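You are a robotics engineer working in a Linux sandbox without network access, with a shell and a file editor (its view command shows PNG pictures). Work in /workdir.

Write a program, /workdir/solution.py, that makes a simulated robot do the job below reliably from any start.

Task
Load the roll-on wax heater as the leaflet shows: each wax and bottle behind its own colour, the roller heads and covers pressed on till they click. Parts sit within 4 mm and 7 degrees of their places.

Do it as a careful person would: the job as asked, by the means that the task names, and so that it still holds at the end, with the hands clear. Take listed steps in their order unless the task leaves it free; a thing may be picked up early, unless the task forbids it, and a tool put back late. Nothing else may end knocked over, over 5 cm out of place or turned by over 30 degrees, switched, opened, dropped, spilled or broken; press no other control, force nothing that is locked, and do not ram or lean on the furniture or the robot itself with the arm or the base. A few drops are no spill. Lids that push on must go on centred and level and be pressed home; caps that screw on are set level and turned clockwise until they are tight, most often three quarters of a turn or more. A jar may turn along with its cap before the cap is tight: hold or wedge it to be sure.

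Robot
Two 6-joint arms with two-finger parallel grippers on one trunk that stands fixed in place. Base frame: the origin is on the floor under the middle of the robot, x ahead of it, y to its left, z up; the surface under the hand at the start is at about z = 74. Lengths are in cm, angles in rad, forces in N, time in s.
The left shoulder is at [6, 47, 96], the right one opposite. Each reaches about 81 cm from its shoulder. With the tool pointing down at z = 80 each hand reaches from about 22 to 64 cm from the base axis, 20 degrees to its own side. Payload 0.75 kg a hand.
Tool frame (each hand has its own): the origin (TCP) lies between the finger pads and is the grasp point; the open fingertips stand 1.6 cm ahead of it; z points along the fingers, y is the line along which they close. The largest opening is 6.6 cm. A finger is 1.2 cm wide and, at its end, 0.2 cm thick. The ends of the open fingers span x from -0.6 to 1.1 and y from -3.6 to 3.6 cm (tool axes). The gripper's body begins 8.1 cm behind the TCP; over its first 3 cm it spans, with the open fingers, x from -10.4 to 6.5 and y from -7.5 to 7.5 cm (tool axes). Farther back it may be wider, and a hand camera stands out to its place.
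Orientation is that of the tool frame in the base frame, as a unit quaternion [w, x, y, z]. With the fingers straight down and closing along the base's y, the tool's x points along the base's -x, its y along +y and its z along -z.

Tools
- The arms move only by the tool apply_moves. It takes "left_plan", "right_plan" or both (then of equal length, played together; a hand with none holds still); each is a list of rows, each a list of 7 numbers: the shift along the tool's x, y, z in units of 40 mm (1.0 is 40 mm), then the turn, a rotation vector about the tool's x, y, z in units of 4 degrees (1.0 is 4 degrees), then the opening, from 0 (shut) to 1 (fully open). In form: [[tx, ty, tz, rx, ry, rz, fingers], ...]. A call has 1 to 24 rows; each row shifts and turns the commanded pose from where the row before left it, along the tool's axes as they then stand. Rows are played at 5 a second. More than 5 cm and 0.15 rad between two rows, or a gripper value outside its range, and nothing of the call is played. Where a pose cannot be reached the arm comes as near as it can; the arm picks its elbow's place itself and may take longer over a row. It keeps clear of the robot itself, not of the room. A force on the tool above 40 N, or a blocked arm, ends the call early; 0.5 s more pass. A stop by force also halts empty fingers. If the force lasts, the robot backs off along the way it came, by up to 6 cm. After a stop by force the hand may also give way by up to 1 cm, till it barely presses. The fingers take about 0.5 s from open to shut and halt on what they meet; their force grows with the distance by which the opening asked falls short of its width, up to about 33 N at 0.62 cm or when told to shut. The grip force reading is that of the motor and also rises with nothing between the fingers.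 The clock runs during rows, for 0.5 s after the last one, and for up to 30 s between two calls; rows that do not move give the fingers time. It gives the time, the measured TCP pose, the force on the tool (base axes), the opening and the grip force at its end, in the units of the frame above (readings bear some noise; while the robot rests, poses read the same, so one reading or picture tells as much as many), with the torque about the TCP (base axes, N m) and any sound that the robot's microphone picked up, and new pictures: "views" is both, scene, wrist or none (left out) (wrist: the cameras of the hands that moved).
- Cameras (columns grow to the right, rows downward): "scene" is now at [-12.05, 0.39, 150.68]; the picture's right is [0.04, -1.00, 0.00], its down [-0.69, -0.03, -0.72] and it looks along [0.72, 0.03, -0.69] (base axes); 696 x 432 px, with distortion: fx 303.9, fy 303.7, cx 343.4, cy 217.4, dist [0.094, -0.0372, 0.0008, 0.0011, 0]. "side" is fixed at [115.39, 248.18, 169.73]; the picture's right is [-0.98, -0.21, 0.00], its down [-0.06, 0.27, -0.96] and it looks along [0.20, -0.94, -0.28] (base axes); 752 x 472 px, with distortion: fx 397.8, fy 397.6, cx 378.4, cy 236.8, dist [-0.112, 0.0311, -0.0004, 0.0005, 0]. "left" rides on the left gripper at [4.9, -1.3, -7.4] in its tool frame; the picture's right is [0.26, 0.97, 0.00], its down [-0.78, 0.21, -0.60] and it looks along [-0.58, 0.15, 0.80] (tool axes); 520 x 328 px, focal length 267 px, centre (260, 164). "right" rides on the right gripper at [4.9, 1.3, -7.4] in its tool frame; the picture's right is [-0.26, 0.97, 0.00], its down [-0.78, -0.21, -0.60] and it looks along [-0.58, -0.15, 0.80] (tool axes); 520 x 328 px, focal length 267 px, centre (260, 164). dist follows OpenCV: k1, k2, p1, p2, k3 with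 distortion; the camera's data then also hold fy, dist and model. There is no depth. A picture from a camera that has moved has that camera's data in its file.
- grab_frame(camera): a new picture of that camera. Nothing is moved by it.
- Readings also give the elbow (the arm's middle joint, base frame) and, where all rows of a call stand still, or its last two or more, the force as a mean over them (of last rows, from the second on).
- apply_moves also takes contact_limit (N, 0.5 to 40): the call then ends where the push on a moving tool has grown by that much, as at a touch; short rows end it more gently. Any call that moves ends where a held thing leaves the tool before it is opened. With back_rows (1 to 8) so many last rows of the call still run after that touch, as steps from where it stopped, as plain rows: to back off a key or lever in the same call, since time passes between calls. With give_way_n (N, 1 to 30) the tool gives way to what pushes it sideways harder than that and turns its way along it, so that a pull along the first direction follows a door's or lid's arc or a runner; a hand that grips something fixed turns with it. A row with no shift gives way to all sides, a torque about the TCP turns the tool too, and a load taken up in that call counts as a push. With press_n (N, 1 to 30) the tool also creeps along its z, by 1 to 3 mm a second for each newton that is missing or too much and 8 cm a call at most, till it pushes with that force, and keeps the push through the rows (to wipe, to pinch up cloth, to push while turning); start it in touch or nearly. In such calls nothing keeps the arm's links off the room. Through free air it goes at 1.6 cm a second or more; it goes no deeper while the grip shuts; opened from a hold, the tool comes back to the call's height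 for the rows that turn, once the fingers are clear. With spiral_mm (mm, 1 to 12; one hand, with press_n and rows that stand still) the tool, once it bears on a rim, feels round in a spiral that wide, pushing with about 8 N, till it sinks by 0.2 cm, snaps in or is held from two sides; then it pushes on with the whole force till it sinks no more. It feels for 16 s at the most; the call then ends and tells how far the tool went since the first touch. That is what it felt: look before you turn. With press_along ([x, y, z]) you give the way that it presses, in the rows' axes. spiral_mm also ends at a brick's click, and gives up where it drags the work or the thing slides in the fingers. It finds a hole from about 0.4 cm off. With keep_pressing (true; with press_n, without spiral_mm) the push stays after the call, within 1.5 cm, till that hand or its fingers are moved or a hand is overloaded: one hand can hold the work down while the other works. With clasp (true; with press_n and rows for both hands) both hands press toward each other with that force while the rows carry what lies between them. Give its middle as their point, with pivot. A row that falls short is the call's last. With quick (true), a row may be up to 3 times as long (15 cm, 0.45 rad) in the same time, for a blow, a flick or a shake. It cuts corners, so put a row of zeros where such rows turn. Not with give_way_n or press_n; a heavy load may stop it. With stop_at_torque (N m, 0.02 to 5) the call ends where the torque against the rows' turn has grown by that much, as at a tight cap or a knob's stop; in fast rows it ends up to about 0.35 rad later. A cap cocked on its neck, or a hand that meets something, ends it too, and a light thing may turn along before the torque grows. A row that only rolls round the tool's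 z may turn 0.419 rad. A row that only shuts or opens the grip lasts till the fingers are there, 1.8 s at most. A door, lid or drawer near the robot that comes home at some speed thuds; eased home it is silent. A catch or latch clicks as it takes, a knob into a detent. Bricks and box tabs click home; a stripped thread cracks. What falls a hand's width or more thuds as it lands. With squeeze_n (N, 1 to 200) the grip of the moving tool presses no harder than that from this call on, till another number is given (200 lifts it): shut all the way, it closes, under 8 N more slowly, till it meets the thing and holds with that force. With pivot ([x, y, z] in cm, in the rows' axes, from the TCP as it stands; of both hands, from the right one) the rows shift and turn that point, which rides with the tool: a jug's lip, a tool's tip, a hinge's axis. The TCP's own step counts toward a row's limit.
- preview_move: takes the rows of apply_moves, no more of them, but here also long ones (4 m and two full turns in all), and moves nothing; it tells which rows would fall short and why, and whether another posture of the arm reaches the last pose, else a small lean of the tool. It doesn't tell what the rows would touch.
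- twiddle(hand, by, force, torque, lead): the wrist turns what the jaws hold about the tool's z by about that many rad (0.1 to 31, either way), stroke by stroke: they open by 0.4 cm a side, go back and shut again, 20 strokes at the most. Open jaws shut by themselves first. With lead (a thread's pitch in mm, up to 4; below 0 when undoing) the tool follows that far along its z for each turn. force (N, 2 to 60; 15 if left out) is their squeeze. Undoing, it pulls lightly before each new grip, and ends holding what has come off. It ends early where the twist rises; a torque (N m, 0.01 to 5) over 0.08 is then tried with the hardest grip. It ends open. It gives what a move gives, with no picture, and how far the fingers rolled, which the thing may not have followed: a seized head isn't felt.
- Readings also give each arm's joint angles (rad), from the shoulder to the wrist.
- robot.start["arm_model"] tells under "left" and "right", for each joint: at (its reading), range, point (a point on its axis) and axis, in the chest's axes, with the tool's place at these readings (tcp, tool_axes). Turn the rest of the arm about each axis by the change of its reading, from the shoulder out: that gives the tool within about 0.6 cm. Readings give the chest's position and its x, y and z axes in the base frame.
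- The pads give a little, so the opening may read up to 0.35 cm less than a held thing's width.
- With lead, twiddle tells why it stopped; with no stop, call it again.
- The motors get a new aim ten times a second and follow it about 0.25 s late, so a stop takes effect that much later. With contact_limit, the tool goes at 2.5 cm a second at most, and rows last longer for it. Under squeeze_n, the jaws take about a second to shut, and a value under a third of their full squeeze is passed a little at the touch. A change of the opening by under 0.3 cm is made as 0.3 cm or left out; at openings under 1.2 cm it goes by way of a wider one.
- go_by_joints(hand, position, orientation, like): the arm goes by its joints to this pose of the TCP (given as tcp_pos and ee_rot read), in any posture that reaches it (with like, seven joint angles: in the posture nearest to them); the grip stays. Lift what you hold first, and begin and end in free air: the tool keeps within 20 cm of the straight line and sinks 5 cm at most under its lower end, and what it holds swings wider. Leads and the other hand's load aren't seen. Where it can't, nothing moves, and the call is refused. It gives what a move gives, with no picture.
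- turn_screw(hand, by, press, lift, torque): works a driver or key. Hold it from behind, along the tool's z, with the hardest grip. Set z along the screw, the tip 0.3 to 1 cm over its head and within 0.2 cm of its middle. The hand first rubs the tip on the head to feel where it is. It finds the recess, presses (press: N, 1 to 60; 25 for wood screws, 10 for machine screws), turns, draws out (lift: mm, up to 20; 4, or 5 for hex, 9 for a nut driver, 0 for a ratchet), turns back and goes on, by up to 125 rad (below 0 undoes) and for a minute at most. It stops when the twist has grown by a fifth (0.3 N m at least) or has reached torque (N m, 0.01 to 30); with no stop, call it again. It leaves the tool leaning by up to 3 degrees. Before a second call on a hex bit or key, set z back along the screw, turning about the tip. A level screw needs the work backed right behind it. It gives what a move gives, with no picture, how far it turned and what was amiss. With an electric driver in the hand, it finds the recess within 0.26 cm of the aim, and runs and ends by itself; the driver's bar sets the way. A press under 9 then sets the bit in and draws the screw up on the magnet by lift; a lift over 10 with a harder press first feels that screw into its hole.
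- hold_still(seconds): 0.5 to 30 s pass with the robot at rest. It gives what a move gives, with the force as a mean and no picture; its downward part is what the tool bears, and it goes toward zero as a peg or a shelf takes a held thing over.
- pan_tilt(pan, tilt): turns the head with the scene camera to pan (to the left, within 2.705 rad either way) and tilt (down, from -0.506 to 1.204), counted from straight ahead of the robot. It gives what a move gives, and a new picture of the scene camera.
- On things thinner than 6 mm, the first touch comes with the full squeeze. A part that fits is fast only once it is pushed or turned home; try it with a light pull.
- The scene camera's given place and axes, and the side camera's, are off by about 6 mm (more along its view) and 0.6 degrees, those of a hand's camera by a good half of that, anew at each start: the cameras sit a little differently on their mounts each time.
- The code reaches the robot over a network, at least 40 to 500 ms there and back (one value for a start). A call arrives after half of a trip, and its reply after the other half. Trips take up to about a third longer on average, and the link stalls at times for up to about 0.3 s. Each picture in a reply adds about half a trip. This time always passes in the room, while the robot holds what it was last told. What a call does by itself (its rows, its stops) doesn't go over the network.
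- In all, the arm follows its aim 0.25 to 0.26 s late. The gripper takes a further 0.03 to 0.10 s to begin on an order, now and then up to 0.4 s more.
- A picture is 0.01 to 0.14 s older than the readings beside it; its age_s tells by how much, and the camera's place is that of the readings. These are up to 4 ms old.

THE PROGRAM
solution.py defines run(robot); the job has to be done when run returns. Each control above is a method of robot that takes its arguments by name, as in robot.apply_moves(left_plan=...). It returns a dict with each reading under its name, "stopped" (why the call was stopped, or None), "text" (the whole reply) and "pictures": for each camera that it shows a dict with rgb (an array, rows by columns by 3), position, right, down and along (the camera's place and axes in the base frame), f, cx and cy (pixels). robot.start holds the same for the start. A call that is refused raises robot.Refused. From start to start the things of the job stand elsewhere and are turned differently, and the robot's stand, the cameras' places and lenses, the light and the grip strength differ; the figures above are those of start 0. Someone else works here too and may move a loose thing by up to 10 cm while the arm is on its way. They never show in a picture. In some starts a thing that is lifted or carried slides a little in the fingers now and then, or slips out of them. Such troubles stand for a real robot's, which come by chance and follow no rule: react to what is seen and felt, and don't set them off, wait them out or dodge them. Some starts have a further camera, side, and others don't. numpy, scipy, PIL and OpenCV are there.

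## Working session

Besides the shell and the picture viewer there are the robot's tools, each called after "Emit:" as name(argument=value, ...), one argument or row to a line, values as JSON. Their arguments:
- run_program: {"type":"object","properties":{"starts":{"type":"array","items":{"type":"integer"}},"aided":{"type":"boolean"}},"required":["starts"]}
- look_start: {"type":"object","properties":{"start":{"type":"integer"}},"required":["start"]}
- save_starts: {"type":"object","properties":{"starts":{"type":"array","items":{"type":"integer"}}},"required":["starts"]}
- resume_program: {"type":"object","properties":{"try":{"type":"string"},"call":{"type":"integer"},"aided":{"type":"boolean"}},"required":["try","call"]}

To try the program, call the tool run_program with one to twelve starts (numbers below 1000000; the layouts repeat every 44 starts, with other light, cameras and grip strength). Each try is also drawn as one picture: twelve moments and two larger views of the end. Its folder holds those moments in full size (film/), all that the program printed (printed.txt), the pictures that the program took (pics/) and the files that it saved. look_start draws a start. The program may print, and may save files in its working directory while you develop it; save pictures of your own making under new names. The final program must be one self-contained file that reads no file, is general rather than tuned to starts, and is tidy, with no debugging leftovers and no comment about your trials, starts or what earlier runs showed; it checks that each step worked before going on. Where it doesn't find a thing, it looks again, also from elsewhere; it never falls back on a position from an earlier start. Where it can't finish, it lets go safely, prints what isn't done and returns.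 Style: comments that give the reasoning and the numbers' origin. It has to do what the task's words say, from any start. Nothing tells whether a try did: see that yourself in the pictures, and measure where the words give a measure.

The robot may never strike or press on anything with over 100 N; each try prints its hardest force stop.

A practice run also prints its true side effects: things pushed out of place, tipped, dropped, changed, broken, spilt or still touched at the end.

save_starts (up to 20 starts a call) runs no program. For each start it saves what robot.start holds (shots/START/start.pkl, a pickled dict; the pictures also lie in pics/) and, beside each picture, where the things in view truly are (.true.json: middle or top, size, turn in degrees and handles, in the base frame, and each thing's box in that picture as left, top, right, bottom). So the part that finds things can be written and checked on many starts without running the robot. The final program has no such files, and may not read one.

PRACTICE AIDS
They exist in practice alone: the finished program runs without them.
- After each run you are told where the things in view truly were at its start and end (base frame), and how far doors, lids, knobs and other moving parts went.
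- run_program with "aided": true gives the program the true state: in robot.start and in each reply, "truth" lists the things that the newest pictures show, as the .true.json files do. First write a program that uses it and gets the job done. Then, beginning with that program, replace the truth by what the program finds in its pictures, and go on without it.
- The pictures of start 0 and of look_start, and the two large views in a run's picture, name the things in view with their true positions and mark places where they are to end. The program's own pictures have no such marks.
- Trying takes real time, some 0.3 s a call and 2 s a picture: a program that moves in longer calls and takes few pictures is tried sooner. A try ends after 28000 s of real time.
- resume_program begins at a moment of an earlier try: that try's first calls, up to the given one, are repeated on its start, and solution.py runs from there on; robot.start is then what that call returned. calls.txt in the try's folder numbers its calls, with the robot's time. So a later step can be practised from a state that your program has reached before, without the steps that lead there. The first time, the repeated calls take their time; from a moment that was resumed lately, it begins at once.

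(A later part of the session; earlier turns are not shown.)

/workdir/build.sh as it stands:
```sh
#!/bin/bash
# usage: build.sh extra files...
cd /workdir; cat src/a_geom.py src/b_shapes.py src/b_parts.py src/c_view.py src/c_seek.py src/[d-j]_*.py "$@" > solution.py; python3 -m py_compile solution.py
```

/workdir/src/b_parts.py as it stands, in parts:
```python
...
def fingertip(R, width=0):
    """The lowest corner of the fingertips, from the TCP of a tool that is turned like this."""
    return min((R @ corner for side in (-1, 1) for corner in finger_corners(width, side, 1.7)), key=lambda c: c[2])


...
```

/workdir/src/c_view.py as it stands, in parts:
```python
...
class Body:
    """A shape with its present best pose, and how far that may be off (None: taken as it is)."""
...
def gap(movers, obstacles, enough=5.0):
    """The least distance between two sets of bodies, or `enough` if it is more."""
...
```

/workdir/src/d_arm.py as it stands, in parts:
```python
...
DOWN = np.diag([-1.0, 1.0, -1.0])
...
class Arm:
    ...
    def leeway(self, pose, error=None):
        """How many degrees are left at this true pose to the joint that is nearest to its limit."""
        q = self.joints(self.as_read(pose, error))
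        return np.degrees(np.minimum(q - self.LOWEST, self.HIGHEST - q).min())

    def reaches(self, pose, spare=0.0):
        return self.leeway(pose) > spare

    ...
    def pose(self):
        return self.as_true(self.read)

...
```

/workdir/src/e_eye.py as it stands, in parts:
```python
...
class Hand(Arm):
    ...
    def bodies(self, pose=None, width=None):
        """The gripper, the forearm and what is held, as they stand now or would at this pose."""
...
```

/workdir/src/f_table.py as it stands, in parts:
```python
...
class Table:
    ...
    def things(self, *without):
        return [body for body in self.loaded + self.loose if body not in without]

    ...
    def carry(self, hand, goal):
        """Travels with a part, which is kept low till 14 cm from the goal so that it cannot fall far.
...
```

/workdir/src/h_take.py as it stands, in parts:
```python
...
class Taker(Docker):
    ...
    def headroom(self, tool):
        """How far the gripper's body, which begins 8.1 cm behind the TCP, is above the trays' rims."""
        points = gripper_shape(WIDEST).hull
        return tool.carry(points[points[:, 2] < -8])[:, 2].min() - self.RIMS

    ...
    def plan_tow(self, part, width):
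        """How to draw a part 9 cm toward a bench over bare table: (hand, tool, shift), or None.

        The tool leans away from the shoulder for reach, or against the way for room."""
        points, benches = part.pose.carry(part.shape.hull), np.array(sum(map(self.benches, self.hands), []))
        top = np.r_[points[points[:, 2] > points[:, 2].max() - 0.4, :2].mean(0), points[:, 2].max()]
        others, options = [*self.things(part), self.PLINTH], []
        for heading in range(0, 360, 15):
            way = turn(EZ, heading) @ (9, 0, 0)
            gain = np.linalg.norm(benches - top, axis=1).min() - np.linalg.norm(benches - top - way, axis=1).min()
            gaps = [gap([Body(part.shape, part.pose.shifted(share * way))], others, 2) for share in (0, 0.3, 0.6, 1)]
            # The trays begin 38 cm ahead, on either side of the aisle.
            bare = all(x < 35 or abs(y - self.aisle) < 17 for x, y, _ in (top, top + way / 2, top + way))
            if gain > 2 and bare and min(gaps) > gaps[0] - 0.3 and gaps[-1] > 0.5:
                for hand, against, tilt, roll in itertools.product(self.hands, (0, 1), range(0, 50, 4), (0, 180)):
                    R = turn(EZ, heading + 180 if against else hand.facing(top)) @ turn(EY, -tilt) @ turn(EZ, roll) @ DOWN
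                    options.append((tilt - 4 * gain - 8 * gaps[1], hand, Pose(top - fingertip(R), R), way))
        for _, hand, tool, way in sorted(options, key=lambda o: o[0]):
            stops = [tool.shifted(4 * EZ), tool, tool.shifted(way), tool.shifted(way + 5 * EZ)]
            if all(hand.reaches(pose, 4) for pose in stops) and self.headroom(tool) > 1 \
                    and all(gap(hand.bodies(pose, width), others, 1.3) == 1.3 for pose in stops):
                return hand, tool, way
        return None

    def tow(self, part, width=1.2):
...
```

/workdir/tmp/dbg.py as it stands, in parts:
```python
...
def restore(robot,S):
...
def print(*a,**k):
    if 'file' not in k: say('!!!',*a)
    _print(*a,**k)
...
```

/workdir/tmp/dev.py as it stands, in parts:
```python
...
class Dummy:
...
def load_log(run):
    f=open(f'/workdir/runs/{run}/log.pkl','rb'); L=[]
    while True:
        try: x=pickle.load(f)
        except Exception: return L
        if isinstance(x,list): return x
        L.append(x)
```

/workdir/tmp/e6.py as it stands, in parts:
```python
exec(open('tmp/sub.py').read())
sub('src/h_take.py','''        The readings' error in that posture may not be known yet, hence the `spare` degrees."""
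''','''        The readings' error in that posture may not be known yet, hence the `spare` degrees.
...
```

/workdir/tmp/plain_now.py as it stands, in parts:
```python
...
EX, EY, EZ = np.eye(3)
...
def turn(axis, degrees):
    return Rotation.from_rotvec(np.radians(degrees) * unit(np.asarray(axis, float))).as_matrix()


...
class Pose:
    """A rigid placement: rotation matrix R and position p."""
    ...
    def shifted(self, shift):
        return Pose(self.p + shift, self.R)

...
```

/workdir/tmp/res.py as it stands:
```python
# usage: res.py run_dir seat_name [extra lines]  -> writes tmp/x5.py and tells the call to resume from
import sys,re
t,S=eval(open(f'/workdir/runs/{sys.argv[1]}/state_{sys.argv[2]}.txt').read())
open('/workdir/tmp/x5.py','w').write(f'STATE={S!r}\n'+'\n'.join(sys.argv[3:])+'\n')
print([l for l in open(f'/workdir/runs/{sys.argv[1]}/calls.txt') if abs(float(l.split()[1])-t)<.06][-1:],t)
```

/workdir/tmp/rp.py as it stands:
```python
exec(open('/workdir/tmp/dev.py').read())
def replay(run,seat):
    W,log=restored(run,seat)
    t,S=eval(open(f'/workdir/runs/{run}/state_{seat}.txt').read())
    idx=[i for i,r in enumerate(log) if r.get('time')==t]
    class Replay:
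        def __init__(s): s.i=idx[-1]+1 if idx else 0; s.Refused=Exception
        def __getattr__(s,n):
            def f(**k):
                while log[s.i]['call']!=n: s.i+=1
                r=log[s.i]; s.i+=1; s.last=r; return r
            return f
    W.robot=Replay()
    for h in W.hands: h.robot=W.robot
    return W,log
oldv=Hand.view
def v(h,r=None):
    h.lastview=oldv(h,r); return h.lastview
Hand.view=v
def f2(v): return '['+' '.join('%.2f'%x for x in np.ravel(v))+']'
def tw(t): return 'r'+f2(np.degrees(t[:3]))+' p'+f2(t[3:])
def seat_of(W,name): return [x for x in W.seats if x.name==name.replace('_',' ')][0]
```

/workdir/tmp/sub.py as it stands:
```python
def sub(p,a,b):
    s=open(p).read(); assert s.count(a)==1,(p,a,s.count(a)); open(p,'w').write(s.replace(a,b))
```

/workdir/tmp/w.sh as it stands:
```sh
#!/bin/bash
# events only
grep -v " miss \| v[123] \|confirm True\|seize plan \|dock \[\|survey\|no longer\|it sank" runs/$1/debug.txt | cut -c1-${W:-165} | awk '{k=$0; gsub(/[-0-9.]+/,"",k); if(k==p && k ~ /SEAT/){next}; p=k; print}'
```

```bash
cd /workdir && cat tmp/u7.py | cut -c1-250; echo ------; cat tmp/u6.py | cut -c1-250; cat tmp/dev.py | cut -c1-250; python3 - <<'E'
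import pickle
log=pickle.load(open('/workdir/runs/045_start4431/log.pkl','rb'))
print(len(log))
for r in log: print(r.get('call'), r.get('time'), [ (t['name'],t['centre'],t.get('tilt'),t.get('yaw')) for t in r.get('truth',[]) if 'honey' in t['name']])
E
```

```text
exec(open('/workdir/tmp/rp.py').read())
W,log=replay('043_start4431','honey_cartridge'); del log
print('aisle',W.aisle)
sh=seat_of(W,'honey cartridge').kind.shape
for xy in ((54,0),(57,0),(60,0),(62,0),(64,0),(64,8),(67,10),(66,-10)):
    part=Body(sh,sh.resting(turn(EZ,70)@turn(EX,90),np.r_[xy,74.0])); W.loose.append(part)
    p=W.plan_tow(part,1.2); top=np.r_[xy,76.4]
    old=[(h.name,t) for h in W.hands for t in range(0,50,2) for R in [turn(EZ,h.facing(top))@turn(EY,-t)@DOWN] if h.reaches(Pose(top-R@(0.95,0,1.7),R),4)][:1]
    print(xy,'grip',bool(W.plan_move(part)),'old',old,'tow',p and (p[0].name,f2(p[1].R[:,2]),f2(p[2]),'%.1f'%W.headroom(p[1]))); W.loose.remove(part)
------
exec(open('/workdir/tmp/rp.py').read())
W,log=replay('043_start4414','honey_cartridge')
seat=seat_of(W,'honey cartridge'); rec=seat.below.part
for n in (168,170,176,205,207,213):
    r=log[n-1]
    if not r.get('pictures'): print(n,'none'); continue
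    name=list(r['pictures'])[0]; h=W.hands[name=='right']; o=W.other(h)
    prev=[x for x in log[:n] if 'left_tcp_pos' in x][-1]; h.note(prev); o.note(prev); h.error=h.recalled(h.read)
    view=W.watch(h,r); view.prior,view.spread=view.frame,sigmas(.05,.05,.02,.02); out=[]
    for rise in (0,0.8,1.2,2.8):
        b=Body(rec.shape,rec.pose.shifted(rise*EZ),sigmas(2,2,.15,.15)); fit([view],[b],[*W.things(rec),*o.bodies()],(3.5,2.5,1.6,1.0)); out.append('%.1f: %.2f (%.2f)'%(rise,b.support,b.pose.p[2]-rec.pose.p[2]))
    print(n,name,out)
del log
for run,st,cases in (('043_start4431','honey_cartridge',[('honey cartridge',turn(EZ,4)@turn(EX,90)@turn(EZ,50),(33.5,11.8)),('honey cartridge',turn(EX,90),(36,0)),('honey cartridge',turn(EX,90),(20,3)),('honey cartridge',turn(EZ,70)@turn(EX,90),(64,0
                     ('043_start4431','rose_cover',[('honey roller head',turn(EZ,80)@turn(EX,111),(20,5)),('honey roller head',turn(EZ,80)@turn(EX,111),(35,2)),('rose cover',turn(EZ,10)@turn(EX,90),(36.5,0)),('rose cover',turn(EZ,80)@turn(EX,90),(36.
    W,log=replay(run,st); del log
    for name,R,xy in cases:
        seat=seat_of(W,name); sh=seat.kind.shape; part=Body(sh,sh.resting(R,np.r_[xy,74.0])); W.loose.append(part); t=time.time()
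        g=W.plan_move(part); p=W.plan_tow(part,1.2)
        print(st,name,xy,'grip',bool(g),'tow',p and (p[0].name,f2(p[1].p),f2(p[1].R[:,2]),f2(p[2])),'%.1fs'%(time.time()-t)); W.loose.remove(part)
import pickle,json,sys,time,glob
for f in ('a_geom','b_shapes','b_parts','c_view','c_seek','d_arm','e_eye','f_table','g_survey','h_dock','h_take','i_load','j_job','spy'): exec(open(f'/workdir/{"tmp" if f=="spy" else "src"}/{f}.py').read())
def tool(r,h):
    q=r[h+'_ee_rot']; return Pose(r[h+'_tcp_pos'],Rotation.from_quat([*q[1:],q[0]]).as_matrix())
def draw(view,bodies,sc=3,crop=None,flip=True,text='',gamma=.8,screens=()):
    im=cv2.resize((255*(view.rgb[:,:,::-1]/255.)**gamma).astype('u1'),None,fx=sc,fy=sc,interpolation=cv2.INTER_CUBIC)
    for b in bodies:
        t=Trace(view,b,[*bodies,*screens])
        if not len(t): continue
        t.search(3); w=t.misfit(.7)[2]
        for p,a,k in zip(t.pixels,t.along,w):
            p=(p+.5)*sc-.5
            cv2.line(im,tuple(((p-a*2)*8).astype(int)),tuple(((p+a*2)*8).astype(int)),(0,255,255) if k>.5 else (0,0,255),1,cv2.LINE_AA,3)
    if flip: im=im[::-1,::-1]
    if crop: x,y,w,h=[int(c*sc) for c in crop]; im=im[y:y+h,x:x+w]
    im=np.ascontiguousarray(im); cv2.putText(im,text,(5,20),0,.6,(0,255,255),1)
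    return im
def mont(ims,nc,name='/workdir/tmp/a.png'):
    H=max(i.shape[0] for i in ims);W=max(i.shape[1] for i in ims)
    ims=[cv2.copyMakeBorder(i,0,H-i.shape[0],0,W-i.shape[1],0) for i in ims]
    while len(ims)%nc: ims.append(ims[0]*0)
    cv2.imwrite(name,np.vstack([np.hstack(ims[i:i+nc]) for i in range(0,len(ims),nc)]))
def truth_of(s):
    T={}
    for f in glob.glob(f'/workdir/shots/{s}/pics/*.true.json'):
        for t in json.load(open(f))['things']: T[(t['name'],tuple(t['centre']))]=t
    return list(T.values())
class Dummy:
    def __init__(s,start): s.start=start
def sweep_views(s,run='008'):
    st=pickle.load(open(f'/workdir/shots/{s}/start.pkl','rb')); rob=Dummy(st)
    H={n:Hand(rob,n) for n in ('left','right')}
    for n,h in H.items(): h.calibrate(st['pictures'][n])
    V=[];T={}
    for r in pickle.load(open(f'/workdir/runs/{run}_start{s}/log.pkl','rb')):
        for n in r.get('pictures',{}):
            H[n].note(r); V.append(H[n].view(r))
            for t in r.get('truth',[]): T[(t['name'],tuple(np.round(t['centre'][:2],0)))]=t
    return H,V,list(T.values())
def true_bodies(T):
    B=[]
    for t in T:
        if shape_of(t['name']):
            b=Body(shape_of(t['name']),standing(*t['centre'][:2],t['foot_top_z'][0],t['yaw'])); b.name=t['name']; B.append(b)
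    return B
def restored(run,seat):
    src=open('/workdir/tmp/dbg.py').read(); a=src.index('def restore('); b=src.index('STATE=None')
    g=dict(globals(),JOB=globals().get('Job',Loader)); exec(src[a:b],g)
    t,S=eval(open(f'/workdir/runs/{run}/state_{seat}.txt').read())
    log=load_log(run)
    st=pickle.load(open('/workdir/shots/0/start.pkl','rb'))
    r=[r for r in log if r.get('time')==t][-1]
    return g['restore'](Dummy(dict(st,**{k:v for k,v in r.items() if k!='pictures'})),S),log
def load_log(run):
    f=open(f'/workdir/runs/{run}/log.pkl','rb'); L=[]
    while True:
        try: x=pickle.load(f)
        except Exception: return L
        if isinstance(x,list): return x
        L.append(x)
28Traceback (most recent call last):
  File "<stdin>", line 4, in <module>
AttributeError: 'str' object has no attribute 'get'
```

```bash
cd /workdir && cat > tmp/u8.py <<'E'
exec(open('/workdir/tmp/rp.py').read())
W,log=replay('043_start4431','rose_cartridge')
L=load_log('045_start4431')
T=[t for r in L for t in r.get('truth',[]) if 'honey' in t['name']][-1]; print(T)
sh=seat_of(W,'honey cartridge').kind.shape
print([(f2(b.middle),b.shape is sh) for b in W.loose])
for roll in (40,50,60,120,130,140):
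  for yaw in (4,184):
    R=turn(EZ,yaw)@turn(EX,90)@turn(EZ,roll)
    part=Body(sh,Pose(np.array([33.51,11.76,76.66])-R[:,2]*sh.size[2]/2,R)); W.loose.append(part)
    points, benches = part.pose.carry(part.shape.hull), np.array(sum(map(W.benches, W.hands), []))
    top = np.r_[points[points[:, 2] > points[:, 2].max() - 0.4, :2].mean(0), points[:, 2].max()]
    others=[*W.things(part), W.PLINTH]
    p=W.plan_tow(part,1.2)
    print(roll,yaw,'low %.2f'%points[:,2].min(),'top',f2(top),p and (p[0].name,f2(p[1].R[:,2]),f2(p[2])))
    if yaw==4 and roll in (50,130):
      for heading in range(-60,75,15):
        way = turn(EZ, heading) @ (9, 0, 0)
        gain = np.linalg.norm(benches - top, axis=1).min() - np.linalg.norm(benches - top - way, axis=1).min()
        gaps = [gap([Body(part.shape, part.pose.shifted(share * way))], others, 2) for share in (0, 0.3, 0.6, 1)]
        print('   ',heading,'%.1f'%gain,f2(gaps))
    W.loose.remove(part)
E
python3 tmp/u8.py; ls runs/045_start4431
```

```text
{'name': 'honey wax cartridge', 'centre': [33.5, 11.8, 76.6], 'size': [5.0, 2.4, 10.6], 'yaw': -176.0, 'tilt': 90, 'foot_top_z': [74.0, 79.2]}
[('[63.12 31.10 77.28]', False), ('[56.16 30.71 77.30]', False), ('[49.11 31.41 77.31]', False), ('[49.19 -23.84 75.81]', False), ('[49.55 42.51 79.11]', False), ('[63.01 -23.69 75.86]', False), ('[56.12 -23.48 75.83]', False), ('[70.04 -33.91 79.70]', False), ('[49.17 -34.52 79.04]', False)]
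40 4 low 74.13 top [34.62 12.24 79.19] ('left', '[0.00 0.00 -1.00]', '[7.79 4.50 0.00]')
40 184 low 74.13 top [32.40 11.28 79.19] None
50 4 low 73.97 top [34.17 12.21 79.35] ('left', '[0.00 0.00 -1.00]', '[8.69 2.33 0.00]')
    -60 4.1 [0.00 0.00 0.77 2.00]
    -45 4.4 [0.00 0.17 1.86 2.00]
    -30 3.6 [0.00 0.47 2.00 2.00]
    -15 2.1 [0.00 0.71 2.00 2.00]
    0 3.4 [0.00 0.80 2.00 2.00]
    15 4.7 [0.00 0.72 2.00 2.00]
    30 5.1 [0.00 0.50 2.00 2.00]
    45 4.5 [0.00 0.23 2.00 2.00]
    60 3.2 [0.00 0.00 1.05 2.00]
50 184 low 73.97 top [32.85 11.31 79.35] None
60 4 low 73.89 top [33.69 12.17 79.43] ('left', '[0.00 0.00 -1.00]', '[8.69 2.33 0.00]')
60 184 low 73.89 top [33.33 11.35 79.43] ('left', '[0.00 0.00 -1.00]', '[8.69 2.33 0.00]')
120 4 low 73.89 top [33.27 12.14 79.43] ('left', '[0.00 0.00 -1.00]', '[8.69 2.33 0.00]')
120 184 low 73.89 top [33.75 11.38 79.43] ('left', '[0.00 0.00 -1.00]', '[8.69 2.33 0.00]')
130 4 low 73.97 top [32.80 12.11 79.35] None
    -60 4.4 [0.18 1.13 2.00 2.00]
    -45 5.1 [0.18 1.61 2.00 2.00]
    -30 4.6 [0.18 1.96 2.00 2.00]
    -15 3.3 [0.18 2.00 2.00 2.00]
    0 4.6 [0.18 2.00 2.00 2.00]
    15 5.8 [0.18 2.00 2.00 2.00]
    30 6.0 [0.18 1.97 2.00 2.00]
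    45 5.2 [0.18 1.67 2.00 2.00]
    60 3.6 [0.18 1.27 2.00 2.00]
130 184 low 73.97 top [34.22 11.41 79.35] ('left', '[0.00 0.00 -1.00]', '[7.79 4.50 0.00]')
140 4 low 74.13 top [32.34 12.08 79.19] None
140 184 low 74.13 top [34.68 11.44 79.19] ('left', '[0.00 0.00 -1.00]', '[7.79 4.50 0.00]')
calls.txt
debug.txt
ex01.jpg
ex01.pkl
film
film.png
log.pkl
pics
printed.txt
solution.py
state_honey_cartridge.txt
```

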